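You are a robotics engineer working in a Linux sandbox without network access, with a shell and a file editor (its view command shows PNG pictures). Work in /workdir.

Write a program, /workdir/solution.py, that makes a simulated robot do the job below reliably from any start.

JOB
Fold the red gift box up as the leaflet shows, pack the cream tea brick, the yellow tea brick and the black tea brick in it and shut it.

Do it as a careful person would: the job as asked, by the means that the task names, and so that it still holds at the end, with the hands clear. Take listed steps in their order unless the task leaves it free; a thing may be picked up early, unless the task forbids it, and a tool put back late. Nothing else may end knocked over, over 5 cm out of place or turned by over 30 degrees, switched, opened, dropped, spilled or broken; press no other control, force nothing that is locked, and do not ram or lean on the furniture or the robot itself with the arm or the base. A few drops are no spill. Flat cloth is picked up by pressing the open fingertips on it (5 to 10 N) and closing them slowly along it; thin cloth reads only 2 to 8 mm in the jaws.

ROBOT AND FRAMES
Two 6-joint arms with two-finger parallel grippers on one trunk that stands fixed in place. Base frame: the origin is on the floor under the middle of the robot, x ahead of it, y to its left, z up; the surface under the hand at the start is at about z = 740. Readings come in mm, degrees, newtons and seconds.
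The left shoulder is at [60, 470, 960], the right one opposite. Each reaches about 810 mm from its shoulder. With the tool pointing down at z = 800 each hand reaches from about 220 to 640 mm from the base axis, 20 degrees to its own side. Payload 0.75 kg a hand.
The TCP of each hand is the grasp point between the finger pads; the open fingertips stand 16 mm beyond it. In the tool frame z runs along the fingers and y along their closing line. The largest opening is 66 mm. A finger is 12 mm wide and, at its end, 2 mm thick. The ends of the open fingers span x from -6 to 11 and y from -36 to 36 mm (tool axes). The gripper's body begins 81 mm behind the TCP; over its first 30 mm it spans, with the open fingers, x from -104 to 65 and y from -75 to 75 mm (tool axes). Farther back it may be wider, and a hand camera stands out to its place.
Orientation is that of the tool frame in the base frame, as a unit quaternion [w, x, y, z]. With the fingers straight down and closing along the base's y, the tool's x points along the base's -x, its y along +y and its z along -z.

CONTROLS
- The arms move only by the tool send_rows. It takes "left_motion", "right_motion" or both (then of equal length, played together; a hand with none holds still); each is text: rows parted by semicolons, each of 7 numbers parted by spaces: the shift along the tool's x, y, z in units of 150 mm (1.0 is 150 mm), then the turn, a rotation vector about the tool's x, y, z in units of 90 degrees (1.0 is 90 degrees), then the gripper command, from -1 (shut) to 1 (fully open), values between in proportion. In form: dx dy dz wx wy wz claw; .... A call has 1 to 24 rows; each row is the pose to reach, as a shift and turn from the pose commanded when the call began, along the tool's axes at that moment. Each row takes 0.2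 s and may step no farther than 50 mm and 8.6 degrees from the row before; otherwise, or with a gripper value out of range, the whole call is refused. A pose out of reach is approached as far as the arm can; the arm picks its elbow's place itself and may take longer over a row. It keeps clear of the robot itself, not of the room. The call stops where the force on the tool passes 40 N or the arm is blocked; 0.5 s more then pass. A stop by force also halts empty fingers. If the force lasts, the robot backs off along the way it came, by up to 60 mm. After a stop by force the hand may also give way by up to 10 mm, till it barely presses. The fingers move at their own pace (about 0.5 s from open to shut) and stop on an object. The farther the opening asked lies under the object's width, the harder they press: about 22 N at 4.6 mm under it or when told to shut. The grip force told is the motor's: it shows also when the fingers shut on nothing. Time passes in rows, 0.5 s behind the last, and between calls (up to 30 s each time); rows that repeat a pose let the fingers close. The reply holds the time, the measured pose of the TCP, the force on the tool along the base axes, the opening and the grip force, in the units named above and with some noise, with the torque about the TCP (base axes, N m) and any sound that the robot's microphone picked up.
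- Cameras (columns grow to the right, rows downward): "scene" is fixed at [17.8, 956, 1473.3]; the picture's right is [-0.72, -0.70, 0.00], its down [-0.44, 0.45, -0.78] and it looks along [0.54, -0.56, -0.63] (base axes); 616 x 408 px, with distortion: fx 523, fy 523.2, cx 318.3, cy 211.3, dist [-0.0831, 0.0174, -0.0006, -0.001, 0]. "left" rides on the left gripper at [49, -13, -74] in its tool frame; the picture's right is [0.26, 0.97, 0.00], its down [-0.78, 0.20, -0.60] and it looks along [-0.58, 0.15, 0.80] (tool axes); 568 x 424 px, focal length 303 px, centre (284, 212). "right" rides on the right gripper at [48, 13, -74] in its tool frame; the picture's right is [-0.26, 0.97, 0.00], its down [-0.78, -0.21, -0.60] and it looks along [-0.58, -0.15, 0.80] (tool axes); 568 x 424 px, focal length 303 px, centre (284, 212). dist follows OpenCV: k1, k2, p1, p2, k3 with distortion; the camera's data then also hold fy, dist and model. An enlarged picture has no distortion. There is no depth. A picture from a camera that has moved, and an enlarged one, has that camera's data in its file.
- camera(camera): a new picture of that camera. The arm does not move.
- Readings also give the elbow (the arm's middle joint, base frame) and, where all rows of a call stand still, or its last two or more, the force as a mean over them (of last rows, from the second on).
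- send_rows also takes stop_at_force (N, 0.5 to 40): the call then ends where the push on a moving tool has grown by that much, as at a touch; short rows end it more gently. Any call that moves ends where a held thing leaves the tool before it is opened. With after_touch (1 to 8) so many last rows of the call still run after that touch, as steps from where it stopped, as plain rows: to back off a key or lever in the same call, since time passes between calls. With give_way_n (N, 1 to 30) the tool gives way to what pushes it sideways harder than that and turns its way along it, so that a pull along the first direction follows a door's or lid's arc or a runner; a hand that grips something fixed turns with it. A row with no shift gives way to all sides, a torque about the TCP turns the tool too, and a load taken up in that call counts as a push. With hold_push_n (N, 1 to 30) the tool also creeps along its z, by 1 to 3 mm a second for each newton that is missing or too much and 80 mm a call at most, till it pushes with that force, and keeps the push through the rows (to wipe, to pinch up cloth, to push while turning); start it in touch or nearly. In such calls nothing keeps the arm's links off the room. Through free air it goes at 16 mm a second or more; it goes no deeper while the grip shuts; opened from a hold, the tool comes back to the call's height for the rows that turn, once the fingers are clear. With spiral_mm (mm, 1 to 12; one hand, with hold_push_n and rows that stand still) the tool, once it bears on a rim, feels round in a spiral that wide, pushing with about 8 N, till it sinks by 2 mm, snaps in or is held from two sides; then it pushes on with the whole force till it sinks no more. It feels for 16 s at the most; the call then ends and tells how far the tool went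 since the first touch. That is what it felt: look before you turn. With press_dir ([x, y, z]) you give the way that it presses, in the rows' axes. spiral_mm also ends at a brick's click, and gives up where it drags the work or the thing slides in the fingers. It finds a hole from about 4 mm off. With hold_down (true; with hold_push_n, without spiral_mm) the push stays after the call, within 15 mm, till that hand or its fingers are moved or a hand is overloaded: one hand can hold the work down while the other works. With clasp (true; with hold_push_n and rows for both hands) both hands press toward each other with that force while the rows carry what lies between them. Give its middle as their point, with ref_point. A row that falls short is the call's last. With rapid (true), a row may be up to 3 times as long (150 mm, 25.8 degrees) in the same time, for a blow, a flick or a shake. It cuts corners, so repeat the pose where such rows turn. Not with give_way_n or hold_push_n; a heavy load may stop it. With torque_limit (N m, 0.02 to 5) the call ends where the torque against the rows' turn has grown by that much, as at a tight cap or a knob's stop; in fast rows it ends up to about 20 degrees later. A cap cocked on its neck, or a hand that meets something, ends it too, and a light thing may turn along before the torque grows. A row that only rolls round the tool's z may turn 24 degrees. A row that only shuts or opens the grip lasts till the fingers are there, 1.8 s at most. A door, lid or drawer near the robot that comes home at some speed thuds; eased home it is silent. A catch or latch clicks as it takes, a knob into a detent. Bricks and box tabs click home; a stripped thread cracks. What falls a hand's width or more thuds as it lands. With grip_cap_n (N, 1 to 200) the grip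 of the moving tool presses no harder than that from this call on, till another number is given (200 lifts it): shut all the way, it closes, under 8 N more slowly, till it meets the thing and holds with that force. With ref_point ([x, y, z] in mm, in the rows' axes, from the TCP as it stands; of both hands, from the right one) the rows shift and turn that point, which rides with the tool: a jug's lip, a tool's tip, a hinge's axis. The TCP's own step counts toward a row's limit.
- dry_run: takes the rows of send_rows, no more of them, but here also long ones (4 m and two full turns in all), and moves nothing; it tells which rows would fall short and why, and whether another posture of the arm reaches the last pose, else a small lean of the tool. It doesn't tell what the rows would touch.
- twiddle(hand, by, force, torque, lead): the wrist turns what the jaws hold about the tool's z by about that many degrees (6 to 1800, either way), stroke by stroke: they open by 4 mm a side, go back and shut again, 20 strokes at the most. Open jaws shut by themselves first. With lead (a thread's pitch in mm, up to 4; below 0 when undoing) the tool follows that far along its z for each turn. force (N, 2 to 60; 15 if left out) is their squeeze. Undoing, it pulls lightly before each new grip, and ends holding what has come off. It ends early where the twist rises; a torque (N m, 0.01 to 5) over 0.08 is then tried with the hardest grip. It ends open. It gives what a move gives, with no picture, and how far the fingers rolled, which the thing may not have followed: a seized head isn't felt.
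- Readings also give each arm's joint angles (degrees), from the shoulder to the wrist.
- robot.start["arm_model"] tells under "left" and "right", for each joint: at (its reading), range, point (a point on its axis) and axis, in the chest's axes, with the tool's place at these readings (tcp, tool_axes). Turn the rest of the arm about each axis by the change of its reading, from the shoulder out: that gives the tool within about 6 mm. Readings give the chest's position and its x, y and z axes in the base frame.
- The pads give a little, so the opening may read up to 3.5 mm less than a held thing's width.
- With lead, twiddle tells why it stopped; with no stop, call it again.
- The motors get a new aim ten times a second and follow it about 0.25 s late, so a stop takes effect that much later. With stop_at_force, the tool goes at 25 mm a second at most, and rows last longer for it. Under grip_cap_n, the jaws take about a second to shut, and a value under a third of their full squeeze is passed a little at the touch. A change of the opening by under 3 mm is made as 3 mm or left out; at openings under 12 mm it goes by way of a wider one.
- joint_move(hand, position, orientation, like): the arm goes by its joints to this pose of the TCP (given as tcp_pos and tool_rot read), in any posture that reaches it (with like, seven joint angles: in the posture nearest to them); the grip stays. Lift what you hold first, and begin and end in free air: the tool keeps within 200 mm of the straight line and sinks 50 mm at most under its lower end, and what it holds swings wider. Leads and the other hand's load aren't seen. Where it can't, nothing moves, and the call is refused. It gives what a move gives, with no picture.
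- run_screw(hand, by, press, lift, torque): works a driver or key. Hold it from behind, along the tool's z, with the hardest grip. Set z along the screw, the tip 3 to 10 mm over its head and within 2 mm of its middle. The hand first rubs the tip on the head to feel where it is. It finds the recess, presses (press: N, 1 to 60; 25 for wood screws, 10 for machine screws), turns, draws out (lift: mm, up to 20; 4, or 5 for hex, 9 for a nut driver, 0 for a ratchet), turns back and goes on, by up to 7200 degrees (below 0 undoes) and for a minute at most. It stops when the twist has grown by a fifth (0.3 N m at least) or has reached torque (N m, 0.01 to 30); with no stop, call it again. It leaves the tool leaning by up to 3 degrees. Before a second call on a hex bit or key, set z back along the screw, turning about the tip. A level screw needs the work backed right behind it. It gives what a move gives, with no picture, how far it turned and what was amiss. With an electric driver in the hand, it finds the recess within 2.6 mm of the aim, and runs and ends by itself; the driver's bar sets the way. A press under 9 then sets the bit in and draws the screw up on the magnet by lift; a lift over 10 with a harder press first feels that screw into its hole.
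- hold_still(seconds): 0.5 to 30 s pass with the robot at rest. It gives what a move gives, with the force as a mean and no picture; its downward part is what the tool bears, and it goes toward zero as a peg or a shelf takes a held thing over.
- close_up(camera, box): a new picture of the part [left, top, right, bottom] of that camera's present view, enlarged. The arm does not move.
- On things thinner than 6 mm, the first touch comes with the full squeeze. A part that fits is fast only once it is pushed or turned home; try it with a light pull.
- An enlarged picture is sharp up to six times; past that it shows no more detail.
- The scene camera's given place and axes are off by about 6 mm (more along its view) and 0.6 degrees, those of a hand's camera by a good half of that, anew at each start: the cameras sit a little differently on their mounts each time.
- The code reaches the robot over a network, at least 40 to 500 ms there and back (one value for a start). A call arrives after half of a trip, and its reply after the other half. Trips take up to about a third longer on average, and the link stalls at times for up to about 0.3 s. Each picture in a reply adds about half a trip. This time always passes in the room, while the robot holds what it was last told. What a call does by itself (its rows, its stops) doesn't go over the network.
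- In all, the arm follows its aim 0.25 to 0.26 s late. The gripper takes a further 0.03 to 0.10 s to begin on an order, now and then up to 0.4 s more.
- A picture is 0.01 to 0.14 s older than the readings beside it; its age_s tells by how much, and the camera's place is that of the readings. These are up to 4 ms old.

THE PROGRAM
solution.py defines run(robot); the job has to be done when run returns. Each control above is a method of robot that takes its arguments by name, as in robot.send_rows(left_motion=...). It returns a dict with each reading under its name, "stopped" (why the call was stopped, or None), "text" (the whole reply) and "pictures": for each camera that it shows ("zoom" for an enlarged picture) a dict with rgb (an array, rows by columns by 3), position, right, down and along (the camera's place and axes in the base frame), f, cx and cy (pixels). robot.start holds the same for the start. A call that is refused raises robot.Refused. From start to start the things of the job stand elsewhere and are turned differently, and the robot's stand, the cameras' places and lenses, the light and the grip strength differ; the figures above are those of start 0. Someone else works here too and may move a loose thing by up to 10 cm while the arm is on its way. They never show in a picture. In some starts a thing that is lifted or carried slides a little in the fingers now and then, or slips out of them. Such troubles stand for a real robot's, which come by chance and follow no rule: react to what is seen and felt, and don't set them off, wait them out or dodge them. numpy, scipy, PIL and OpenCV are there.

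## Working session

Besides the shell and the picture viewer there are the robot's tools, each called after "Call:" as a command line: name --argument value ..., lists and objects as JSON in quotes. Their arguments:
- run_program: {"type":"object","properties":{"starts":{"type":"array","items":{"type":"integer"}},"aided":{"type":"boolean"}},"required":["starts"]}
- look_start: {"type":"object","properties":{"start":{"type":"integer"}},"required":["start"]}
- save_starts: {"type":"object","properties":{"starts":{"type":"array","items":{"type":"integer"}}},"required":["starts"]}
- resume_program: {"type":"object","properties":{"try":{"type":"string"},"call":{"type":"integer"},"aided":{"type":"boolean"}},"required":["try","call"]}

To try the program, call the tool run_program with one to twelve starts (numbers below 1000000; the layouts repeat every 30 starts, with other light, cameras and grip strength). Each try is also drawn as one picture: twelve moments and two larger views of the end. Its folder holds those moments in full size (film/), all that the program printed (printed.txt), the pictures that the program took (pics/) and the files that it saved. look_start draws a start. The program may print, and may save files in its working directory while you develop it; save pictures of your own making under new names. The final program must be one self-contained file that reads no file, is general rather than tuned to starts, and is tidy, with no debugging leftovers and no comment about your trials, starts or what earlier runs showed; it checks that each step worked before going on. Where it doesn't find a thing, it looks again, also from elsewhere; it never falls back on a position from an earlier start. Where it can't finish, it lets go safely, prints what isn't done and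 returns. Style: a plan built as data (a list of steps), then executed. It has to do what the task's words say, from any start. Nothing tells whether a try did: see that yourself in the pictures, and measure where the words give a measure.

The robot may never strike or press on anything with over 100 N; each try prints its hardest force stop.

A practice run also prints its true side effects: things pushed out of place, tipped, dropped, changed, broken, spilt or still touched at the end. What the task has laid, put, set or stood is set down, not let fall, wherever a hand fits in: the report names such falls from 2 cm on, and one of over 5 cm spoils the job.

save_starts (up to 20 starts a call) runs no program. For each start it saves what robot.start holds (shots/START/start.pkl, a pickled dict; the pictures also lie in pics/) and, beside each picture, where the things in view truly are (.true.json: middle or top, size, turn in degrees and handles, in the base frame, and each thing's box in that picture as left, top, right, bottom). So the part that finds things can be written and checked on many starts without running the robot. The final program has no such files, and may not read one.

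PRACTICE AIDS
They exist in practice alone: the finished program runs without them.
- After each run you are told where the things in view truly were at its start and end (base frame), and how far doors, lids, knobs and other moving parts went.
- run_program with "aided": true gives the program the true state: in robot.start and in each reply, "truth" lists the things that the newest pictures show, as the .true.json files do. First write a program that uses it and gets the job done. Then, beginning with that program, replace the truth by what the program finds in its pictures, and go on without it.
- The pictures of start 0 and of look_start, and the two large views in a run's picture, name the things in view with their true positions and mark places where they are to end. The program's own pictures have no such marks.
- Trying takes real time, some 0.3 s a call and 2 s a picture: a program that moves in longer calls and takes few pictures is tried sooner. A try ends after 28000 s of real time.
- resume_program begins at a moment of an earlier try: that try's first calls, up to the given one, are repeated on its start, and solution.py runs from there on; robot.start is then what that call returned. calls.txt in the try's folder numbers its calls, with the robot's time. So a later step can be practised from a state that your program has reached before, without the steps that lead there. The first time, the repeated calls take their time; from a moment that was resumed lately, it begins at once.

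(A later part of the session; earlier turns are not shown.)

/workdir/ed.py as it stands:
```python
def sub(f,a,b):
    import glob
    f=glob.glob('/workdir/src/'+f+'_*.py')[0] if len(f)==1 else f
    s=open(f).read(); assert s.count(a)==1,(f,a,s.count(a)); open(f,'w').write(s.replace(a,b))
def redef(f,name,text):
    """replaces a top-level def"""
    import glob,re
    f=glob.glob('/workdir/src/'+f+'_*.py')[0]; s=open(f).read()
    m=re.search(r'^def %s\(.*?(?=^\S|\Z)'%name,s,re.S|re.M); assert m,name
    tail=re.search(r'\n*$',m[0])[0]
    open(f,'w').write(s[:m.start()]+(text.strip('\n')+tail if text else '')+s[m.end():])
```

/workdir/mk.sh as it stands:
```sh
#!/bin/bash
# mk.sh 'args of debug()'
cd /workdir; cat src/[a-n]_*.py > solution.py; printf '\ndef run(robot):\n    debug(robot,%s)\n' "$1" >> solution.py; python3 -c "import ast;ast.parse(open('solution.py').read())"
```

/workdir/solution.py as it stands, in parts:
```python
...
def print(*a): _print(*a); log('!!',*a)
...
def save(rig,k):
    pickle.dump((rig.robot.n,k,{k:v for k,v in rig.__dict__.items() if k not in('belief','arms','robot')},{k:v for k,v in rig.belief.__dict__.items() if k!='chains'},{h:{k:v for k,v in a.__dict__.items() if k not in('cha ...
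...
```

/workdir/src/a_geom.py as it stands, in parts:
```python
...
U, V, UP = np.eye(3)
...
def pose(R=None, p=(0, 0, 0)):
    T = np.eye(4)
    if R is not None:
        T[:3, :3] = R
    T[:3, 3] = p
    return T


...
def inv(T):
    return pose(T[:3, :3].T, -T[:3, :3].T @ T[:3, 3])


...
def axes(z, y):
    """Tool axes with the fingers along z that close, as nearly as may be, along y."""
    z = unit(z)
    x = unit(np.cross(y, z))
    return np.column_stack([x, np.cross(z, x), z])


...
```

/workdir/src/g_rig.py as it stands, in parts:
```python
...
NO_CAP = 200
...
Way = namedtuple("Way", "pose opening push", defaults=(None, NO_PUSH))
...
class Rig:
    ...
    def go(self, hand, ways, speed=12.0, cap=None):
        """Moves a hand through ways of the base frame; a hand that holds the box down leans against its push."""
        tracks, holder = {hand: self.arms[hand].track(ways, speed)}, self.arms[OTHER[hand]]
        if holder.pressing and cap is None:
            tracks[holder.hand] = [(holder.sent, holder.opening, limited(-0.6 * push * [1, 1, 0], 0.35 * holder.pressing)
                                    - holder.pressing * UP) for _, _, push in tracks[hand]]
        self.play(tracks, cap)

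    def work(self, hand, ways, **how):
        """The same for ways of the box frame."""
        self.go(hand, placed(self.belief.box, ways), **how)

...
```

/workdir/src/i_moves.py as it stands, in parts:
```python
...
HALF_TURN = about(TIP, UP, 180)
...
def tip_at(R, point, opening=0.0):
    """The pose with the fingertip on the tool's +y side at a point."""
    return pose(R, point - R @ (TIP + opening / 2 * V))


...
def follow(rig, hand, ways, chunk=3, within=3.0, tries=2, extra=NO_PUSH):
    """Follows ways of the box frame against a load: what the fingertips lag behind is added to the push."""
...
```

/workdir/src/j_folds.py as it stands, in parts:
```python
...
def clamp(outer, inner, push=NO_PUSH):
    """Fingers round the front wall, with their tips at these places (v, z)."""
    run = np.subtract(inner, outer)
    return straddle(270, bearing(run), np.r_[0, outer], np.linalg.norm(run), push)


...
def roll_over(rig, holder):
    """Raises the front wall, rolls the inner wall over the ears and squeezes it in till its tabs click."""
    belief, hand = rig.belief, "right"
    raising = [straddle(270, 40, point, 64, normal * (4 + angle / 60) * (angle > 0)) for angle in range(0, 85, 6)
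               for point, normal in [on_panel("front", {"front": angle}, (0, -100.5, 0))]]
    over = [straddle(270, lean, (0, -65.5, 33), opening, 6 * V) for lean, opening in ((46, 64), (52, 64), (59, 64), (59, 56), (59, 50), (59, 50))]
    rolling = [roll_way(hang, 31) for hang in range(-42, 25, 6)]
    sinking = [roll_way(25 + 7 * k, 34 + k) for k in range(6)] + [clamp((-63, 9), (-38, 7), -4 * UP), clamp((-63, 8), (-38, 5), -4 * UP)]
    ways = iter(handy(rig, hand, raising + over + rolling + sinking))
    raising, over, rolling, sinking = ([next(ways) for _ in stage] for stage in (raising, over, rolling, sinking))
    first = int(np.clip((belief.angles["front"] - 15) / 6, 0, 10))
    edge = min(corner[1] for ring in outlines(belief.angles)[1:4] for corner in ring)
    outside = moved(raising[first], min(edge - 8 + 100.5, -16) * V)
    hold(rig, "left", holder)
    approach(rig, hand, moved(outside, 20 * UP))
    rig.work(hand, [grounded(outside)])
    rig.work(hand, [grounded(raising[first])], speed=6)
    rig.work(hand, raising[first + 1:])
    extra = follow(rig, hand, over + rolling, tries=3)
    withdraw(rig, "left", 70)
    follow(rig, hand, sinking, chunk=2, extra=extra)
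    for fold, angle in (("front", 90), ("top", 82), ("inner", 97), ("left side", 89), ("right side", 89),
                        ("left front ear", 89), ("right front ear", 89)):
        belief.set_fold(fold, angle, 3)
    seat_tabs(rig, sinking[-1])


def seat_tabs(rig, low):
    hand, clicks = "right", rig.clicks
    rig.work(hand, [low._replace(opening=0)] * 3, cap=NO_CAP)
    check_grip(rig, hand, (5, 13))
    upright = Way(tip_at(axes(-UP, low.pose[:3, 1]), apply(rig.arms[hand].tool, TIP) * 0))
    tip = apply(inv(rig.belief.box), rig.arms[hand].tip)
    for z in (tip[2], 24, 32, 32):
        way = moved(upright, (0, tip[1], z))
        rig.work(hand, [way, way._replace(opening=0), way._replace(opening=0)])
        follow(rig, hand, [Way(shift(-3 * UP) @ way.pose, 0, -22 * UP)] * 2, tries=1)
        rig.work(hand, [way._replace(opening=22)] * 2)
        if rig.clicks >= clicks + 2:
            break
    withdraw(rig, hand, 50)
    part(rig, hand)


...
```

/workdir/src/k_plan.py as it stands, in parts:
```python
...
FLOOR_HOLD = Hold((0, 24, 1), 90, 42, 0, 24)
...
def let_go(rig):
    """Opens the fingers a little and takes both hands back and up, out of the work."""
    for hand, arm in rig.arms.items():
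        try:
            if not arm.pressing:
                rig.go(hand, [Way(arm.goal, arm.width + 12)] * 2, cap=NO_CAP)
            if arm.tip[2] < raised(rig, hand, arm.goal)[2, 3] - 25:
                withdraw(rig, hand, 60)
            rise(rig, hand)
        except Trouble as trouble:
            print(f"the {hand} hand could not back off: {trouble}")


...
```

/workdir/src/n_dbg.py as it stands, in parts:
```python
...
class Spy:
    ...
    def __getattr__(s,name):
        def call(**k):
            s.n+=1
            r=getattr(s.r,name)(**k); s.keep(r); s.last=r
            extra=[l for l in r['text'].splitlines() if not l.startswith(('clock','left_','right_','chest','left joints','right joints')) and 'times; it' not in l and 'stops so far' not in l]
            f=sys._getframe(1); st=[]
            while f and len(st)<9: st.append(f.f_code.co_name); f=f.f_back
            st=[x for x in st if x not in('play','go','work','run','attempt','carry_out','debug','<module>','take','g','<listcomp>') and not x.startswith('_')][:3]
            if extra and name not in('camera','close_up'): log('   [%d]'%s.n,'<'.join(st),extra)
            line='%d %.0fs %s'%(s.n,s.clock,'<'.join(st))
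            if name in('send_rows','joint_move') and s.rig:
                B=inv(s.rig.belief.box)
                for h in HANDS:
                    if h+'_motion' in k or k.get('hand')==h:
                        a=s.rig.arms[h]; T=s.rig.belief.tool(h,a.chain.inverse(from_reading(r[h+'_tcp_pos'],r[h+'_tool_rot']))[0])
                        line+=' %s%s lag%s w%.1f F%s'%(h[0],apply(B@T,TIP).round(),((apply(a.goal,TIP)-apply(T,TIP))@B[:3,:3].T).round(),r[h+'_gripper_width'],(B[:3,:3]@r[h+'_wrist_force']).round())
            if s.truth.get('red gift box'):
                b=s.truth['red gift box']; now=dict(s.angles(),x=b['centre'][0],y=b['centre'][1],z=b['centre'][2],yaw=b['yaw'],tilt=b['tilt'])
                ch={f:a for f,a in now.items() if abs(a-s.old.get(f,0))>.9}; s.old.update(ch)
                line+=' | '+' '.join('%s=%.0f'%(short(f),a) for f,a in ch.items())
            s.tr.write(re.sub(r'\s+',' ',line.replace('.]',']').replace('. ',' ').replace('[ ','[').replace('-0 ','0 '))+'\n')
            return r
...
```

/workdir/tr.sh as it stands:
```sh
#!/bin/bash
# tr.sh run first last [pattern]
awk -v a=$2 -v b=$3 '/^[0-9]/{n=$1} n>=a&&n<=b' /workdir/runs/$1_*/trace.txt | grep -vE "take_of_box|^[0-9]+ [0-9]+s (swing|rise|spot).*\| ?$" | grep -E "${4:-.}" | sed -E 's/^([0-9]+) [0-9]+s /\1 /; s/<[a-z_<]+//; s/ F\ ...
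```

```bash
cd /workdir && ls runs/039* runs/038* | head -60; cat runs/039*/log.txt 2>/dev/null | tail -40; cat runs/039*/printed.txt | tail -40; sed -n 404,431p old/n_exp.py
```

```text
runs/038_start12:
calls.txt
ck_296.pkl
ck_302.pkl
ck_305.pkl
film
film.png
pics
printed.txt
snap_0289.jpg
snap_0302.jpg
snap_0305.jpg
solution.py

runs/039_start12:
calls.txt
ck_329.pkl
film
film.png
pics
printed.txt
snap_0306.jpg
snap_0307r.jpg
snap_0316.jpg
snap_0329.jpg
solution.py
[306 485s] pre box [408, 35, 742] 1 tilt 0 front=89 top=70 inner=107 rs=88 rbe=75 ls=88 lfe=89 lbe=76
   look right 22 53 shift [-0.3  0.1 -0.1]
  press 3 r [ -0.5 -56.   56.9] [ -0.5 -56.   56.9] w 0.0 F [-10. -13.   1.] g 22.3 | [408, 35] t0 front=90 top=70 inner=108 rs=88 rbe=76 ls=88 lfe=90 lbe=77
  press 8 r [ -1.2 -57.   53.4] [ -1.2 -57.   53.4] w 0.0 F [2. 2. 5.] g 22.2 | [408, 35] t0 
  press 14 r [ -2.  -58.   48.5] [ -2.  -58.   48.5] w 0.0 F [ 0. -0.  6.] g 22.4 | [408, 35] t0 
  press 20 r [ -2.  -58.1  48.2] [ -2.  -58.1  48.2] w 0.0 F [ -9. -13.  10.] g 22.9 | [408, 35] t0 
  press 28 r [ -2. -58.  48.] [ -2. -58.  48.] w 0.0 F [-7. -8. 16.] g 22.4 | [408, 35] t0 
  off r [  0.6 -54.1  93.5] [  0.6 -54.1  93.5] w 0.0 F [-1. -4. -7.] g 22.9 | [408, 35] t0 
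[316 493s] pressed box [408, 35, 742] 1 tilt 0 front=89 top=70 inner=107 rs=88 rbe=75 ls=88 lfe=89 lbe=76
  squeeze r [  0.8 -48.6  34.5] [  0.8 -57.6  34.4] w 9.0 F [1. 2. 4.] g 9.8 | [408, 41] t0 
  down r [  0.8 -48.4  33.1] [  0.9 -57.7  33. ] w 9.3 F [-11. -13.  12.] g 10.1 | [408, 41] t0 
  open r [  1.3 -43.3  37.6] [  1.4 -63.4  37.3] w 20.1 F [ 6.  8. -6.] g 0.1 | [408, 41] t0 
  squeeze r [  0.6 -49.4  38. ] [  0.6 -58.4  37.9] w 9.0 F [15. 18. -0.] g 14.6 | [408, 41] t0 
  down r [  0.6 -49.2  35.9] [  0.6 -58.2  35.8] w 9.0 F [ 1.  2. 20.] g 15.2 | [408, 41] t0 
  open r [ -0.3 -44.2  36.1] [ -0.3 -64.3  36. ] w 20.1 F [-2. -4. -6.] g 0.0 | [408, 40] t0 
  squeeze r [  0.3 -49.4  37.5] [  0.3 -57.5  37.5] w 8.1 F [ 3.  4. -0.] g 32.8 | [408, 41] t0 inner=110
  down r [  0.4 -48.9  34.7] [  0.4 -57.3  34.6] w 8.4 F [ 0.  0. 29.] g 33.2 | [408, 41] t0 top=78 inner=102
   [327] ['heard: click, click']
  open r [ -0.2 -43.8  35.8] [ -0.1 -64.2  35.6] w 20.4 F [-3. -4. -6.] g 0.1 | [408, 41] t0 top=80 inner=99
[329 510s] squeezed box [408, 41, 742] 2 tilt 0 front=89 top=80 inner=98 rs=88 rbe=75 ls=88 lfe=89 lbe=76
checkpoint tray call 329
def crimp_pose(i,flip,u=0,r=31):
    """i: how far the inner wall hangs below level"""
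    c,s=np.cos(np.radians(i)),np.sin(np.radians(i)); v=np.interp(i,[0,50],[-65.5,-63])
    inner=np.array([v+np.interp(i,[-40,0],[4,7])+r*c+1.5*s,np.interp(i,[-40,0],[51,46.5])-r*s+1.5*c])
    zo=np.interp(i,[-45,0,20,45,90],[33,32,29,23,15.5])
    F=np.interp(i,[-40,0,15,50,80],[0,5,10,8,4]); push=np.array([0,np.interp(i,[-40,0,20],[6,3,0]),-F])
    return (*two_tips(u,np.array([v,min(zo,inner[1])]),inner,flip),push)
def crimp4(rig,h,F=8):
    be=rig.belief; o=other(h); arm=rig.arms[h]; B=be.box; v=B[:3,1]; flip=np.sign((inv(B)@arm.tool)[1,1])
    o_=np.array([-65.5,33.]); P=lambda w,l: (*two_tips(0,o_,o_+w*np.array([np.cos(l),np.sin(l)]),flip),np.array([0,6.,0]))
    e=follow(rig,h,[P(64,.8),P(64,.9),P(64,1.02),P(56,1.03),P(50,1.03),P(50,1.03)],o,chunk=3,tag='over')
    e=follow(rig,h,[crimp_pose(i,flip) for i in range(-42,25,6)],o,chunk=3,extra=e)
    snap(rig,'half',(0,-60,20),110); unhold(rig,o,70); save(rig,'half')
    e=follow(rig,h,[crimp_pose(i,flip) for i in range(30,70,7)],None,chunk=2,extra=e)
    T=B@crimp_pose(75,flip)[0]; rig.go(h,T,T,T,T,opening=0,push=-4*UP); st(rig,h,'shut'); snap(rig,'shut',(0,-60,20),110); save(rig,'shut')
    if arm.width>20: return
    rig.go(h,T,T,opening=30); st(rig,h,'open'); rig.go(h,lift(T,80)); st(rig,h,'away'); snap(rig,'away',(0,-60,20),110)
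def crimp5(rig,h):
    be=rig.belief; arm=rig.arms[h]; B=be.box; v=B[:3,1]; flip=np.sign((inv(B)@arm.tool)[1,1])
    e=follow(rig,h,[crimp_pose(i,flip,r=r) for i,r in ((25,33),(32,35),(39,36),(46,37),(53,38),(60,39))],None,chunk=2,tries=2,extra=-3*UP)
    P=lambda zo,zi,w: (*two_tips(0,np.array([-63,zo]),np.array([-63+w,zi]),flip),np.array([0,0,-4.]))
    e=follow(rig,h,[P(9,7,25),P(8,4,25)],None,chunk=2,tries=2); save(rig,'low')
    T=B@P(8,4,25)[0]; rig.go(h,T,T,T,opening=0,push=-4*UP); st(rig,h,'shut')
    for zo,zi,w in ((6,5,18),(4,6,16),(7,6,14),(4,5,12)):
        T=B@P(zo,zi,w)[0]; rig.go(h,T,T,opening=0,push=-2*UP); st(rig,h,'roll')
    snap(rig,'shut',(0,-60,20),110); save(rig,'shut')
    if arm.width>14: return
    rig.go(h,T,T,opening=30); st(rig,h,'open'); rig.go(h,lift(T,80)); st(rig,h,'away'); snap(rig,'away',(0,-60,20),110); save(rig,'away')
```

```bash
cd /workdir && cat runs/038*/printed.txt | tail -24; python3 -c "
from PIL import Image
ims=[Image.open('runs/039_start12/'+n) for n in ('snap_0306.jpg','snap_0307r.jpg','snap_0316.jpg','snap_0329.jpg')]
W=max(i.width for i in ims);H=max(i.height for i in ims)
m=Image.new('RGB',(2*W,2*H))
for k,i in enumerate(ims): m.paste(i,(k%2*W,k//2*H))
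m.save('tmp/a.png');print(m.size)"; tail -30 runs/039*/solution.py
```

```text
[289 467s] pre box [405, 27, 741] 1 tilt 0 front=88 top=96 inner=11 rs=90 rbe=76 ls=91 lfe=96 lbe=76
  f0 f[ -0. -12.] lag[3. 7.] r [ -1.8 -29.4  21.6] [ -1.6 -66.8  18.8] w 37.5 F [ -9. -12.   7.] g 1.0 | [405, 27] t0 front=88 top=98 inner=34 rs=90 rbe=76 ls=91 lfe=91 lbe=77
  f0 f[ 0. -8.] lag[3. 9.] r [ -2.9 -29.1  19.6] [ -2.8 -66.9  17.3] w 37.8 F [-0. -2.  6.] g 2.1 | [405, 26] t0 
  f2 f[-0. -3.] lag[1. 3.] r [ -2.1 -31.3  17.9] [ -1.9 -64.   18. ] w 32.7 F [-12. -18.   4.] g 3.2 | [406, 29] t0 inner=42 lfe=90
  f2 f[ 1. -2.] lag[0. 3.] r [ -1.4 -30.2  18.3] [ -1.1 -63.2  18.5] w 33.0 F [-13. -18.   2.] g 3.2 | [406, 29] t0 
   [294] ['stopped in row 2 (right hand): the held thing left the tool; the commanded pose is now the measured one']
STOP
  f4 f[1. 0.] lag[-2.  1.] r [ -0.2 -33.1  12.7] [  0.  -61.9  12.7] w 28.8 F [10. 13.  2.] g 1.8 | [407, 31] t0 inner=52
  f0 f[ 0. -4.] lag[ -3. -11.] r [  1.1 -35.2  15. ] [  1.3 -59.3  18.5] w 24.3 F [-13. -20.   4.] g 4.8 | [409, 35] t2 inner=60 back=2
  f0 f[  1. -10.] lag[-4. -9.] r [  1.8 -34.6  13.7] [  1.8 -59.   17.3] w 24.6 F [-3. -5.  7.] g 5.7 | [409, 35] t1 
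checkpoint low call 296
  shut r [  2.2 -41.7  18.7] [  2.1 -50.6  20.1] w 9.0 F [-6. -8.  5.] g 32.6 | [410, 42] t2 front=90 top=70 inner=110 rs=88 ls=88
  roll r [  2.  -45.5  17.8] [  2.1 -53.6  18.1] w 8.1 F [15. 20. -4.] g 33.4 | [409, 38] t1 top=71
  roll r [  1.7 -47.7  16.3] [  1.7 -55.7  15.3] w 8.1 F [13. 16. -5.] g 33.5 | [409, 37] t8 top=70 back=-0
  roll r [  1.8 -47.8  18.6] [  1.9 -55.9  19.1] w 8.1 F [-14. -19.   2.] g 33.1 | [409, 35] t2 top=71 back=2
  roll r [  1.7 -49.3  15.9] [  1.8 -57.4  15.2] w 8.1 F [13. 16. -5.] g 32.3 | [409, 35] t6 inner=109 back=-0
[302 482s] shut box [408, 35, 748] 1 tilt 6 front=89 top=71 inner=108 rs=88 rbe=75 ls=88 lfe=89 lbe=76
checkpoint shut call 302
  open r [  2.4 -37.2  18.9] [  2.6 -67.4  15.9] w 30.3 F [ 7.  9. -6.] g 0.0 | [408, 35] t0 top=70 inner=108
  away r [  2.  -38.9  99.2] [  2.1 -69.   96.2] w 30.3 F [-3. -2. -6.] g 0.0 | [408, 35] t0 
[305 485s] away box [408, 35, 742] 1 tilt 0 front=89 top=70 inner=107 rs=88 rbe=75 ls=88 lfe=89 lbe=76
checkpoint away call 305
(1232, 848)
    if arm.width>20: return
    rig.go(h,T,T,opening=30); st(rig,h,'open'); rig.go(h,lift(T,80)); st(rig,h,'away'); snap(rig,'away',(0,-60,20),110)
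def crimp5(rig,h):
    be=rig.belief; arm=rig.arms[h]; B=be.box; v=B[:3,1]; flip=np.sign((inv(B)@arm.tool)[1,1])
    e=follow(rig,h,[crimp_pose(i,flip,r=r) for i,r in ((25,33),(32,35),(39,36),(46,37),(53,38),(60,39))],None,chunk=2,tries=2,extra=-3*UP)
    P=lambda zo,zi,w: (*two_tips(0,np.array([-63,zo]),np.array([-63+w,zi]),flip),np.array([0,0,-4.]))
    e=follow(rig,h,[P(9,7,25),P(8,4,25)],None,chunk=2,tries=2); save(rig,'low')
    T=B@P(8,4,25)[0]; rig.go(h,T,T,T,opening=0,push=-4*UP); st(rig,h,'shut')
    for zo,zi,w in ((6,5,18),(4,6,16),(7,6,14),(4,5,12)):
        T=B@P(zo,zi,w)[0]; rig.go(h,T,T,opening=0,push=-2*UP); st(rig,h,'roll')
    snap(rig,'shut',(0,-60,20),110); save(rig,'shut')
    if arm.width>14: return
    rig.go(h,T,T,opening=30); st(rig,h,'open'); rig.go(h,lift(T,80)); st(rig,h,'away'); snap(rig,'away',(0,-60,20),110); save(rig,'away')
def run(robot):
    rig=load(robot,'038_start12/ck_305.pkl'); be=rig.belief; h='right'; arm=rig.arms[h]
    snap(rig,'pre',(0,-50,20),120); B=sync(rig); flip=np.sign((inv(B)@arm.tool)[1,1])
    look(rig,h,True); B=be.box
    T=B@at(axes(-UP,(0,flip,0)),np.array([0,-58,50.]))
    rig.go(h,lift(T,30),opening=0); rig.go(h,lift(T,5))
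    for f in (3,8,14,20,28):
        rig.go(h,T,T,push=-f*UP); st(rig,h,'press %d'%f)
    rig.go(h,lift(T,30)); st(rig,h,'off'); snap(rig,'pressed',(0,-50,20),120)
    if rig.robot.angles()['top']<85:
        rig.go(h,lift(T,30),opening=26); T=lift(T,-28); rig.go(h,T)
        for cap in (8,16,200):
            rig.go(h,T,T,T,T,opening=0,cap=cap); st(rig,h,'squeeze')
            rig.go(h,lift(T,-4),lift(T,-4),push=-min(cap,30)*UP); st(rig,h,'down')
            rig.go(h,T,T,opening=20); st(rig,h,'open')
        rig.go(h,lift(T,70)); snap(rig,'squeezed',(0,-50,20),120)
    save(rig,'tray')
```

View /workdir/tmp/a.png

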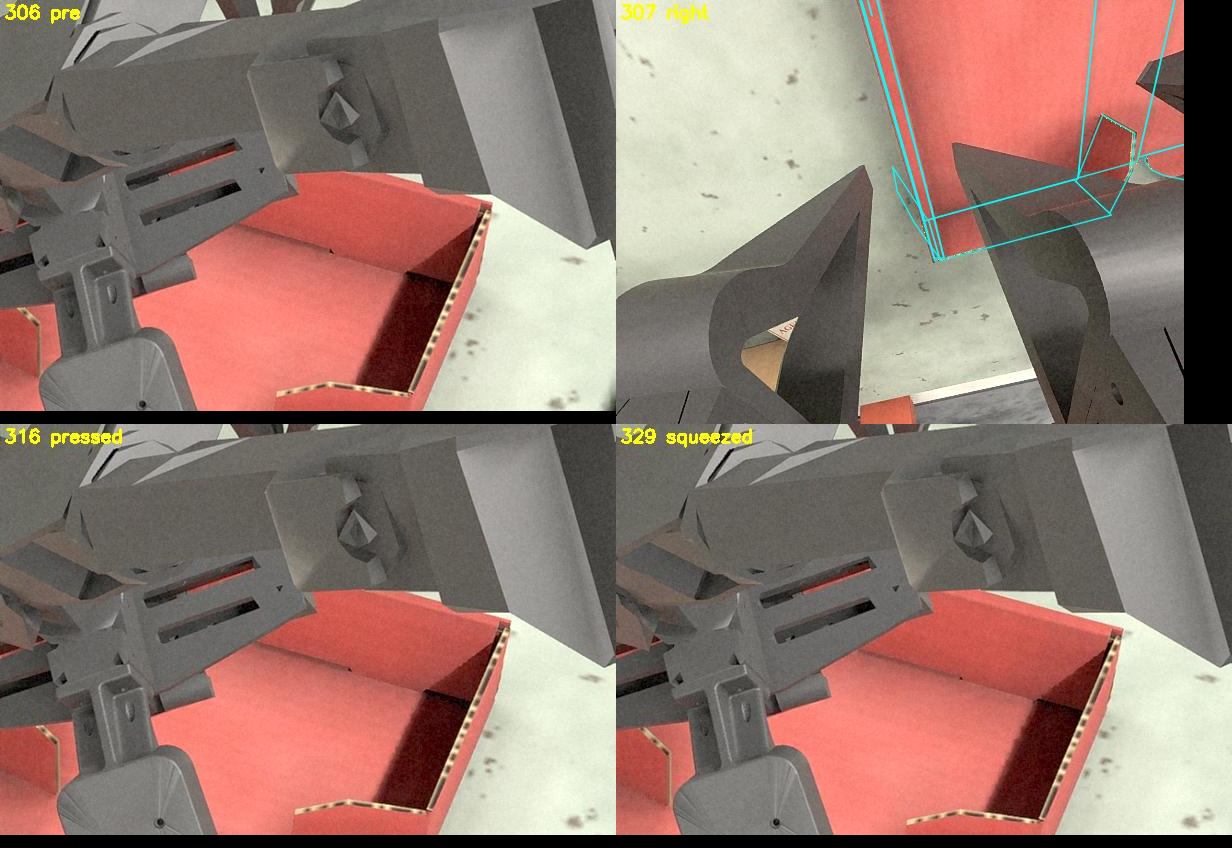

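```bash
cd /workdir && python3 - <<'E'
from ed import *
redef('j','seat_tabs','''
def seat_tabs(rig, low):
    hand = "right"
    save(rig, 17)
''')
sub('k','''rig.go(hand, [Way(arm.goal, arm.width + 12)] * 2, cap=NO_CAP)''','''rig.go(hand, [Way(arm.goal, arm.width + 30)] * 2, cap=NO_CAP)''')
E
cat > src/m_exp.py <<'E'
def exp1(rig):
    roll_over(rig, FLOOR_HOLD)
    arm=rig.arms['right']; g=inv(rig.belief.box)@arm.goal
    up=lambda z,v=-50: tip_at(axes(-UP,g[:3,1]*[0,1,0]),np.array([0,v,z]))
    rig.work('right',[Way(up(9),0,-3*UP)]*5,cap=NO_CAP)
    rig.work('right',[Way(up(9),0,-3*UP)]*3)
    save(rig,17)
    for cap in (16,12,9):
        rig.work('right',[Way(up(9),0,-3*UP)]*4,cap=cap)
    rig.work('right',[Way(up(9),22)]*3,cap=NO_CAP)
    for z,cap,f in ((20,14,20),(20,200,28)):
        rig.work('right',[Way(up(z),22)]*2)
        rig.work('right',[Way(up(z),0)]*6,cap=cap)
        rig.work('right',[Way(up(z-4),0,-f*UP)]*3)
        rig.work('right',[Way(up(z-4),22)]*3,cap=NO_CAP)
E
./mk.sh 'ck=("060",462),stop=17,after=exp1'
```

```text
(no output)
```

Call:
resume_program --try "060_start12" --call 462 --aided true

```text
start 12: the program ran to its end; ended at 860 s after 40 calls; force stops 0; side effects: none; picture: runs/061_start12/film.png
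truly, at the start (base frame, mm): red gift box middle [406.0, 112.0, 741.0], turned 31.0 degrees; tea brick middle [551.0, -61.0, 749.0], turned 58.0 degrees; red gift box inside top [405.0, 113.0, 743.0], turned 31.0 degrees; tea brick middle [279.0, -153.0, 749.0], turned 10.0 degrees; tea brick middle [368.0, -188.0, 749.0], turned 105.0 degrees; red gift box back wall middle [363.0, 185.0, 741.0], turned to -0.0 degrees (shut 90.0, open 0.0); red gift box left back ear middle [257.0, 121.0, 741.0], turned to 0.0 degrees (shut 90.0, open 0.0); red gift box left side middle [299.0, 49.0, 741.0], turned to 0.0 degrees (shut 90.0, open 0.0); red gift box lid middle [323.0, 253.0, 741.0], turned to -0.0 degrees (shut 90.0, open 0.0); red gift box left lid wing middle [224.0, 197.0, 741.0], turned to 0.0 degrees (shut 90.0, open 0.0); red gift box left front ear middle [343.0, -26.0, 741.0], turned to -0.0 degrees (shut 90.0, open 0.0); red gift box front wall middle [449.0, 39.0, 741.0], turned to -0.0 degrees (shut 90.0, open 0.0); red gift box lid flap middle [285.0, 317.0, 741.0], turned to 0.0 degrees (shut 90.0, open 0.0); red gift box right back ear middle [470.0, 247.0, 741.0], turned to 0.0 degrees (shut 90.0, open 0.0); red gift box right lid wing middle [419.0, 313.0, 741.0], turned to 0.0 degrees (shut 90.0, open 0.0); red gift box wall top middle [462.0, 17.0, 741.0], turned to -0.0 degrees (shut 90.0, open 0.0)
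truly, at the end (base frame, mm): red gift box middle [408.0, 35.0, 742.0], turned 3.0 degrees; red gift box inside top [408.0, 37.0, 743.0], turned 3.0 degrees; tea brick middle [335.0, -271.0, 749.0], turned 1.0 degrees; tea brick middle [417.0, -272.0, 749.0], turned -180.0 degrees; red gift box front wall middle [410.0, -27.0, 764.0], turned to 89.6 degrees (shut 90.0, open 0.0); red gift box inner wall middle [410.0, -20.0, 766.0], turned to 103.7 degrees (shut 90.0, open 0.0); red gift box wall top middle [410.0, -23.0, 787.0], turned to 75.1 degrees (shut 90.0, open 0.0); red gift box back wall middle [404.0, 119.0, 742.0], turned to -0.0 degrees (shut 90.0, open 0.0); red gift box right front ear middle [484.0, -20.0, 765.0], turned to 89.6 degrees (shut 90.0, open 0.0); red gift box right back ear middle [482.0, 92.0, 765.0], turned to 100.3 degrees (shut 90.0, open 0.0); red gift box left back ear middle [328.0, 89.0, 765.0], turned to 90.8 degrees (shut 90.0, open 0.0); red gift box lid middle [400.0, 198.0, 741.0], turned to 0.0 degrees (shut 90.0, open 0.0); red gift box right side middle [510.0, 40.0, 764.0], turned to 88.5 degrees (shut 90.0, open 0.0); red gift box left side middle [306.0, 31.0, 764.0], turned to 88.5 degrees (shut 90.0, open 0.0); red gift box right lid wing middle [514.0, 206.0, 742.0], turned to 0.4 degrees (shut 90.0, open 0.0); red gift box left lid wing middle [287.0, 196.0, 742.0], turned to 0.1 degrees (shut 90.0, open 0.0)
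truly, parts that move: red gift box back wall turns from 90 (shut) to 0 (open) degrees: -0 at the start, -0.7 to 0.3 on the way, -0 at the end; red gift box left back ear turns from 90 (shut) to 0 (open) degrees: 0 at the start, -27 to 172 on the way, 90.8 at the end; red gift box left side turns from 90 (shut) to 0 (open) degrees: 0 at the start, 0 to 146.7 on the way, 88.5 at the end; red gift box lid turns from 90 (shut) to 0 (open) degrees: -0 at the start, -0.1 to 0.5 on the way, 0 at the end; red gift box left lid wing turns from 90 (shut) to 0 (open) degrees: 0 at the start, 0 to 0.1 on the way, 0.1 at the end; red gift box left front ear turns from 90 (shut) to 0 (open) degrees: -0 at the start, -27 to 134.2 on the way, 89.6 at the end; red gift box front wall turns from 90 (shut) to 0 (open) degrees: -0 at the start, -0 to 90.2 on the way, 89.6 at the end; red gift box lid flap turns from 90 (shut) to 0 (open) degrees: 0 at the start, 0 to 0 on the way, 0 at the end
```

```bash
cd /workdir && cat runs/061*/log.txt; F=1 ./tr.sh 061 480 520; ls runs/061*/ck*
```

```text
   [484] follow<roll_over<exp1 ['stopped in row 2 (right hand): the held thing left the tool; the commanded pose is now the measured one']
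480 follow1 l[2 26 2] lag[-2 0 -1] w0.0 F[2 1 25] r[-1 -47 31] lag[1 0 0] w36.6 F[-12 -12 8] | front=87 top=98 inner=16 rfe=90 lfe=90
481 withdraw1 l[0 72 52] lag[0 1 1] w0.0 F[8 -6 -7] | 
482 follow1 r[ 1 -45 28] lag[-1 0 -1] w38.1 F[-13 -14 8] | inner=23
483 follow1 r[ 1 -48 23] lag[-1 1 -2] w32.4 F[-14 -18 9] | inner=39 y=30
484 follow1 r[ 2 -48 16] lag[-2 -1 -2] w26.7 F[-1 -3 0] | front=88 inner=53 x=410 y=32
485 anchor r[ 2 -48 16] lag[0 0 -0] w26.7 F[-1 -1 -1] | 
486 follow1 r[ 2 -49 15] lag[-2 0 -1] w26.4 F[-1 -2 6] | inner=54 y=31
487 follow1 r[ 2 -50 12] lag[-2 -1 -5] w23.4 F[-8 -12 7] | front=90 top=91 inner=69 y=32 z=742
488 follow1 r[-1 -51 4] lag[1 0 2] w26.7 F[-14 -19 5] | inner=67 x=409 y=30
489 exp1 r[0 -52 4] lag[0 2 5] w8.4 F[12 16 -6] | top=70 inner=110 rs=88 ls=88 y=36
490 exp1 r[0 -52 5] lag[0 2 4] w8.4 F[12 15 -5] | 
491 exp1 r[0 -52 5] lag[0 2 4] w8.4 F[10 14 -6] | z=743
492 exp1 r[0 -52 5] lag[0 2 4] w8.4 F[9 12 -5] | 
493 exp1 r[0 -52 5] lag[0 2 4] w8.4 F[9 11 -5] | 
494 exp1 r[ 1 -51 8] lag[-1 1 1] w22.2 F[15 18 -1] | front=88 inner=92 x=410 y=31 z=742
495 exp1 r[0 -52 18] lag[0 2 2] w22.2 F[-2 -2 -7] | x=409 y=29 z=750 tilt=2
496 exp1 r[ 1 -52 22] lag[-1 2 -2] w11.1 F[5 4 -6] | front=90 inner=106 x=410 y=35 z=752 tilt=3
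497 exp1 r[-3 -55 7] lag[3 5 9] w9.9 F[-5 -5 16] | top=70 inner=109 x=407 y=32 z=741 yaw=2 tilt=0
498 exp1 r[-3 -56 3] lag[3 6 13] w22.5 F[-8 -8 -0] | front=88 top=69 inner=93 x=408 y=26 z=742
499 exp1 r[ 0 -52 20] lag[0 2 0] w22.5 F[5 6 -6] | x=411 y=29 z=755 yaw=3 tilt=3
500 exp1 r[ 1 -51 22] lag[-1 1 -2] w8.1 F[9 10 -5] | front=90 top=74 inner=107 y=37 z=760 tilt=1
501 exp1 r[-3 -56 2] lag[3 6 14] w8.1 F[1 0 23] | x=407 y=32 z=741 tilt=0
502 exp1 r[-2 -56 4] lag[2 6 12] w22.2 F[-9 -11 -0] | top=75 inner=104 x=408 y=35 z=742
runs/061_start12/ck_488.pkl
runs/061_start12/ck_490.pkl
```

```bash
cd /workdir && python3 - <<'E'
from ed import *
sub('n',"(B[:3,:3]@r[h+'_wrist_force']).round())","np.r_[B[:3,:3]@r[h+'_wrist_force'],r[h+'_finger_force']].round())")
sub('j',""" + [clamp((-63, 9), (-38, 7), -4 * UP), clamp((-63, 8), (-38, 5), -4 * UP)]""",""" + [clamp((-63, 13), (-38, 13), -2 * UP)] * 2""")
E
cat > src/m_exp.py <<'E'
def exp1(rig):
    roll_over(rig, FLOOR_HOLD)
    exp2(rig)
def exp2(rig):
    arm=rig.arms['right']; g=inv(rig.belief.box)@arm.goal
    up=lambda z,v=-50: tip_at(axes(-UP,g[:3,1]*[0,1,0]),np.array([0,v,z]))
    for cap in (16,19,22,200):
        rig.work('right',[Way(up(13),0)]*7,cap=cap)
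        if arm.width<10: break
    save(rig,17)
    rig.work('right',[Way(up(13),0)]*3,cap=14)
    for f in (8,14,20,26):
        rig.work('right',[Way(up(11),0,-f*UP)]*2)
    rig.work('right',[Way(up(11),22)]*3,cap=NO_CAP)
E
./mk.sh 'ck=("060",462),stop=17,after=exp1'
```

```text
(no output)
```

Call:
resume_program --try "060_start12" --call 462 --aided true

```text
start 12: the program ran to its end; ended at 854 s after 35 calls; force stops 0; side effects: brick box front is still touched; brick box inner is still touched; picture: runs/062_start12/film.png
truly, at the start (base frame, mm): red gift box middle [406.0, 112.0, 741.0], turned 31.0 degrees; tea brick middle [551.0, -61.0, 749.0], turned 58.0 degrees; red gift box inside top [405.0, 113.0, 743.0], turned 31.0 degrees; tea brick middle [279.0, -153.0, 749.0], turned 10.0 degrees; tea brick middle [368.0, -188.0, 749.0], turned 105.0 degrees; red gift box back wall middle [363.0, 185.0, 741.0], turned to -0.0 degrees (shut 90.0, open 0.0); red gift box left back ear middle [257.0, 121.0, 741.0], turned to 0.0 degrees (shut 90.0, open 0.0); red gift box left side middle [299.0, 49.0, 741.0], turned to 0.0 degrees (shut 90.0, open 0.0); red gift box lid middle [323.0, 253.0, 741.0], turned to -0.0 degrees (shut 90.0, open 0.0); red gift box left lid wing middle [224.0, 197.0, 741.0], turned to 0.0 degrees (shut 90.0, open 0.0); red gift box left front ear middle [343.0, -26.0, 741.0], turned to -0.0 degrees (shut 90.0, open 0.0); red gift box front wall middle [449.0, 39.0, 741.0], turned to -0.0 degrees (shut 90.0, open 0.0); red gift box lid flap middle [285.0, 317.0, 741.0], turned to 0.0 degrees (shut 90.0, open 0.0); red gift box right back ear middle [470.0, 247.0, 741.0], turned to 0.0 degrees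 (shut 90.0, open 0.0); red gift box right lid wing middle [419.0, 313.0, 741.0], turned to 0.0 degrees (shut 90.0, open 0.0); red gift box wall top middle [462.0, 17.0, 741.0], turned to -0.0 degrees (shut 90.0, open 0.0)
truly, at the end (base frame, mm): red gift box middle [408.0, 28.0, 742.0], turned 3.0 degrees; red gift box inside top [408.0, 30.0, 743.0], turned 3.0 degrees; tea brick middle [335.0, -271.0, 749.0], turned 1.0 degrees; tea brick middle [417.0, -272.0, 749.0], turned -180.0 degrees; red gift box inner wall middle [411.0, -20.0, 766.0], turned to 71.7 degrees (shut 90.0, open 0.0); red gift box front wall middle [411.0, -34.0, 765.0], turned to 88.5 degrees (shut 90.0, open 0.0); red gift box wall top middle [411.0, -31.0, 787.0], turned to 89.7 degrees (shut 90.0, open 0.0); red gift box back wall middle [405.0, 113.0, 742.0], turned to 0.2 degrees (shut 90.0, open 0.0); red gift box right front ear middle [484.0, -27.0, 765.0], turned to 89.5 degrees (shut 90.0, open 0.0); red gift box left back ear middle [330.0, 83.0, 764.0], turned to 91.2 degrees (shut 90.0, open 0.0); red gift box right back ear middle [483.0, 85.0, 764.0], turned to 100.6 degrees (shut 90.0, open 0.0); red gift box lid middle [401.0, 191.0, 742.0], turned to -0.0 degrees (shut 90.0, open 0.0); red gift box right side middle [510.0, 33.0, 764.0], turned to 89.4 degrees (shut 90.0, open 0.0); red gift box left side middle [307.0, 24.0, 764.0], turned to 89.4 degrees (shut 90.0, open 0.0); red gift box right lid wing middle [514.0, 199.0, 742.0], turned to 0.2 degrees (shut 90.0, open 0.0); red gift box left lid wing middle [287.0, 189.0, 742.0], turned to 0.1 degrees (shut 90.0, open 0.0)
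truly, parts that move: red gift box back wall turns from 90 (shut) to 0 (open) degrees: -0 at the start, -0.3 to 0.9 on the way, 0.2 at the end; red gift box left back ear turns from 90 (shut) to 0 (open) degrees: 0 at the start, 0 to 91.5 on the way, 91.2 at the end; red gift box left side turns from 90 (shut) to 0 (open) degrees: 0 at the start, 0 to 91.4 on the way, 89.4 at the end; red gift box lid turns from 90 (shut) to 0 (open) degrees: -0 at the start, -0 to 0.3 on the way, -0 at the end; red gift box left lid wing turns from 90 (shut) to 0 (open) degrees: 0 at the start, 0 to 0.1 on the way, 0.1 at the end; red gift box left front ear turns from 90 (shut) to 0 (open) degrees: -0 at the start, -0 to 107.1 on the way, 89.5 at the end; red gift box front wall turns from 90 (shut) to 0 (open) degrees: -0 at the start, -0 to 88.9 on the way, 88.5 at the end; red gift box lid flap turns from 90 (shut) to 0 (open) degrees: 0 at the start, 0 to 0 on the way, 0 at the end
```

```bash
cd /workdir && cat runs/062*/log.txt; F=1 ./tr.sh 062 482 520; ls runs/062*/ck*
```

```text
   [484] follow<roll_over<exp1 ['stopped in row 2 (right hand): the held thing left the tool; the commanded pose is now the measured one']
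482 follow1 r[0 -45 29] lag[0 0 -1] w37.8 F[-7 -8 9 5] | inner=21
483 follow1 r[ 1 -47 23] lag[-1 0 -2] w32.7 F[-14 -17 9 4] | front=88 inner=38 y=31
484 follow1 r[ 2 -47 17] lag[-2 -2 -3] w26.1 F[10 12 3 2] | inner=53 y=33
485 anchor r[ 2 -47 17] lag[0 0 0] w26.1 F[12 16 1 3] | 
486 follow1 r[ 2 -48 15] lag[-2 -1 -1] w26.1 F[2 2 8 2] | inner=55
487 follow1 r[ 0 -51 14] lag[0 0 -1] w24.9 F[1 1 -4 4] | top=97 inner=57 x=408 y=30 z=742
488 exp21 r[ 0 -51 15] lag[0 1 -2] w21.6 F[-13 -15 2 14] | inner=62 x=409 y=31 tilt=1
489 exp21 r[ 1 -50 15] lag[-1 0 -2] w21.3 F[-7 -8 3 19] | top=96 y=32
490 exp21 r[ 1 -50 15] lag[-1 0 -2] w21.0 F[-6 -7 3 19] | inner=63
491 exp21 r[ 1 -50 16] lag[-1 0 -3] w19.5 F[-7 -8 3 28] | top=90 inner=72 y=33
492 exp21 r[ 1 -50 16] lag[-1 0 -3] w19.5 F[-3 -3 3 14] | 
493 exp21 r[ 1 -50 14] lag[-1 0 -3] w19.8 F[0 0 15 14] | inner=73 z=741 tilt=0
494 exp21 r[ 1 -50 14] lag[-1 0 -3] w19.5 F[-1 -1 18 14] | 
495 exp21 r[ 1 -50 14] lag[-1 0 -3] w19.5 F[-14 -15 21 14] | 
496 exp21 r[ 1 -50 13] lag[-1 0 -2] w19.5 F[0 0 27 14] | 
497 exp21 r[-1 -53 3] lag[1 3 8] w23.1 F[-11 -12 -1 5] | x=408 y=28 z=742
runs/062_start12/ck_487.pkl
runs/062_start12/ck_491.pkl
```

```bash
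cd /workdir && grep -ho " g [0-9.]*" runs/00[2-8]_start[04]/printed.txt | sort -k2 -n | tail -3; grep -h "w [1-9].* g [23]" runs/0*/printed.txt | sed -E 's/.* w ([0-9.]+) .* g ([0-9.]+).*/\1 \2/' | awk '{k=int($1/3)*3; if($2>m[k])m[k]=$2} END{for(k in m)print k,m[k]}' | sort -n | tr '\n' ';'
cat > src/m_exp.py <<'E'
def exp2(rig):
    arm=rig.arms['right']; g=inv(rig.belief.box)@arm.goal
    fl=(lambda w:w) if g[1,1]*clamp((0,0),(1,0)).pose[1,1]>0 else (lambda w:w._replace(pose=w.pose@HALF_TURN))
    w=fl(clamp((-63,9),(-36,4.5),-2*UP))
    follow(rig,'right',[w]*2,within=2)
    for cap in (13,16,19,22,25,200):
        rig.work('right',[w._replace(opening=0)]*9,cap=cap)
        if arm.width<10: break
    save(rig,17)
    rig.work('right',[w._replace(opening=0)]*4,cap=12)
    for o in (10,13,16,19):
        rig.work('right',[w._replace(opening=o)]*4)
E
./mk.sh 'ck=("062",487),stop=17,after=exp2'
```

```text
0 33.4;3 33.4;6 33.5;9 32.6;15 3.9;18 31.6;21 3.2;24 3.4;30 3.2;33 29.6;36 33.3;51 29.7;60 3.1;63 2.4;
```

Call:
resume_program --try "062_start12" --call 487 --aided true

```text
start 12: the program ran to its end; ended at 861 s after 12 calls; force stops 0; side effects: brick box is still touched; brick box front is still touched; brick box inner is still touched; picture: runs/063_start12/film.png
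truly, at the start (base frame, mm): red gift box middle [406.0, 112.0, 741.0], turned 31.0 degrees; tea brick middle [551.0, -61.0, 749.0], turned 58.0 degrees; red gift box inside top [405.0, 113.0, 743.0], turned 31.0 degrees; tea brick middle [279.0, -153.0, 749.0], turned 10.0 degrees; tea brick middle [368.0, -188.0, 749.0], turned 105.0 degrees; red gift box back wall middle [363.0, 185.0, 741.0], turned to -0.0 degrees (shut 90.0, open 0.0); red gift box left back ear middle [257.0, 121.0, 741.0], turned to 0.0 degrees (shut 90.0, open 0.0); red gift box left side middle [299.0, 49.0, 741.0], turned to 0.0 degrees (shut 90.0, open 0.0); red gift box lid middle [323.0, 253.0, 741.0], turned to -0.0 degrees (shut 90.0, open 0.0); red gift box left lid wing middle [224.0, 197.0, 741.0], turned to 0.0 degrees (shut 90.0, open 0.0); red gift box left front ear middle [343.0, -26.0, 741.0], turned to -0.0 degrees (shut 90.0, open 0.0); red gift box front wall middle [449.0, 39.0, 741.0], turned to -0.0 degrees (shut 90.0, open 0.0); red gift box lid flap middle [285.0, 317.0, 741.0], turned to 0.0 degrees (shut 90.0, open 0.0); red gift box right back ear middle [470.0, 247.0, 741.0], turned to 0.0 degrees (shut 90.0, open 0.0); red gift box right lid wing middle [419.0, 313.0, 741.0], turned to 0.0 degrees (shut 90.0, open 0.0); red gift box wall top middle [462.0, 17.0, 741.0], turned to -0.0 degrees (shut 90.0, open 0.0)
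truly, at the end (base frame, mm): red gift box middle [409.0, 37.0, 742.0], turned 3.0 degrees; tea brick middle [494.0, -272.0, 749.0], turned 1.0 degrees; red gift box inside top [409.0, 39.0, 743.0], turned 3.0 degrees; tea brick middle [335.0, -271.0, 749.0], turned 1.0 degrees; tea brick middle [417.0, -272.0, 749.0], turned -180.0 degrees; red gift box inner wall middle [411.0, -15.0, 767.0], turned to 99.1 degrees (shut 90.0, open 0.0); red gift box front wall middle [412.0, -25.0, 764.0], turned to 89.0 degrees (shut 90.0, open 0.0); red gift box wall top middle [412.0, -22.0, 788.0], turned to 71.3 degrees (shut 90.0, open 0.0); red gift box back wall middle [405.0, 121.0, 742.0], turned to 0.0 degrees (shut 90.0, open 0.0); red gift box right front ear middle [485.0, -18.0, 765.0], turned to 89.5 degrees (shut 90.0, open 0.0); red gift box left front ear middle [338.0, -25.0, 765.0], turned to 89.5 degrees (shut 90.0, open 0.0); red gift box left back ear middle [330.0, 91.0, 765.0], turned to 91.0 degrees (shut 90.0, open 0.0); red gift box right back ear middle [484.0, 94.0, 765.0], turned to 100.4 degrees (shut 90.0, open 0.0); red gift box lid middle [402.0, 200.0, 742.0], turned to -0.0 degrees (shut 90.0, open 0.0); red gift box right side middle [511.0, 42.0, 764.0], turned to 88.1 degrees (shut 90.0, open 0.0); red gift box left side middle [307.0, 32.0, 764.0], turned to 88.1 degrees (shut 90.0, open 0.0)
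truly, parts that move: red gift box back wall turns from 90 (shut) to 0 (open) degrees: -0 at the start, -0.3 to 2.5 on the way, 0 at the end; red gift box left back ear turns from 90 (shut) to 0 (open) degrees: 0 at the start, 0 to 91.5 on the way, 91 at the end; red gift box left side turns from 90 (shut) to 0 (open) degrees: 0 at the start, 0 to 91.4 on the way, 88.1 at the end; red gift box lid turns from 90 (shut) to 0 (open) degrees: -0 at the start, -0 to 0.3 on the way, -0 at the end; red gift box left lid wing turns from 90 (shut) to 0 (open) degrees: 0 at the start, 0 to 0.1 on the way, 0.1 at the end; red gift box left front ear turns from 90 (shut) to 0 (open) degrees: -0 at the start, -0 to 107.1 on the way, 89.5 at the end; red gift box front wall turns from 90 (shut) to 0 (open) degrees: -0 at the start, -0 to 90.6 on the way, 89 at the end; red gift box lid flap turns from 90 (shut) to 0 (open) degrees: 0 at the start, 0 to 0 on the way, 0 at the end
```

```bash
cd /workdir && cat runs/063*/log.txt; F=1 ./tr.sh 063 482 520; ls runs/063*/ck*
```

```text
488 follow2 r[ 1 -50 8] lag[-1 0 -2] w27.3 F[-15 -20 4 2] | front=89 top=91 inner=70 rs=89 rfe=90 rbe=101 ls=89 lfe=90 lbe=91 x=410 y=33 z=741 yaw=3
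489 follow2 r[ 1 -50 7] lag[-1 1 0] w27.6 F[-12 -18 5 3] | x=409 y=32
490 exp2 r[ 1 -50 7] lag[-1 0 -1] w24.9 F[-2 -4 5 13] | front=90 top=85 inner=76 z=742 tilt=1
491 exp2 r[ 1 -50 5] lag[-1 0 2] w21.9 F[11 12 6 14] | top=77 inner=88 x=410 y=34 z=741 tilt=0
492 exp2 r[ 1 -50 5] lag[-1 0 2] w10.2 F[6 7 5 18] | top=71 inner=109 x=409 y=39 z=742 tilt=1
493 exp2 r[ 1 -50 5] lag[-1 0 2] w10.2 F[6 6 4 18] | 
494 exp2 r[ 1 -49 8] lag[-1 -1 -2] w9.0 F[3 3 7 33] | back=2 y=40 z=744 tilt=2
495 exp2 r[ 1 -49 8] lag[-1 -1 -2] w9.3 F[-8 -13 4 14] | 
496 exp2 r[ 0 -50 4] lag[0 0 3] w16.5 F[9 10 8 12] | top=69 inner=103 back=0 rs=88 rfe=91 ls=88 lfe=91 y=37 z=741 tilt=0
497 exp2 r[ 0 -50 4] lag[0 1 3] w15.9 F[13 16 6 10] | 
498 exp2 r[ 0 -50 4] lag[0 1 3] w15.9 F[12 13 6 10] | 
499 exp2 r[ 0 -50 5] lag[0 0 2] w19.5 F[-4 -6 3 2] | front=89 top=71 inner=99 rfe=90 lfe=90 z=742
runs/063_start12/ck_494.pkl
```

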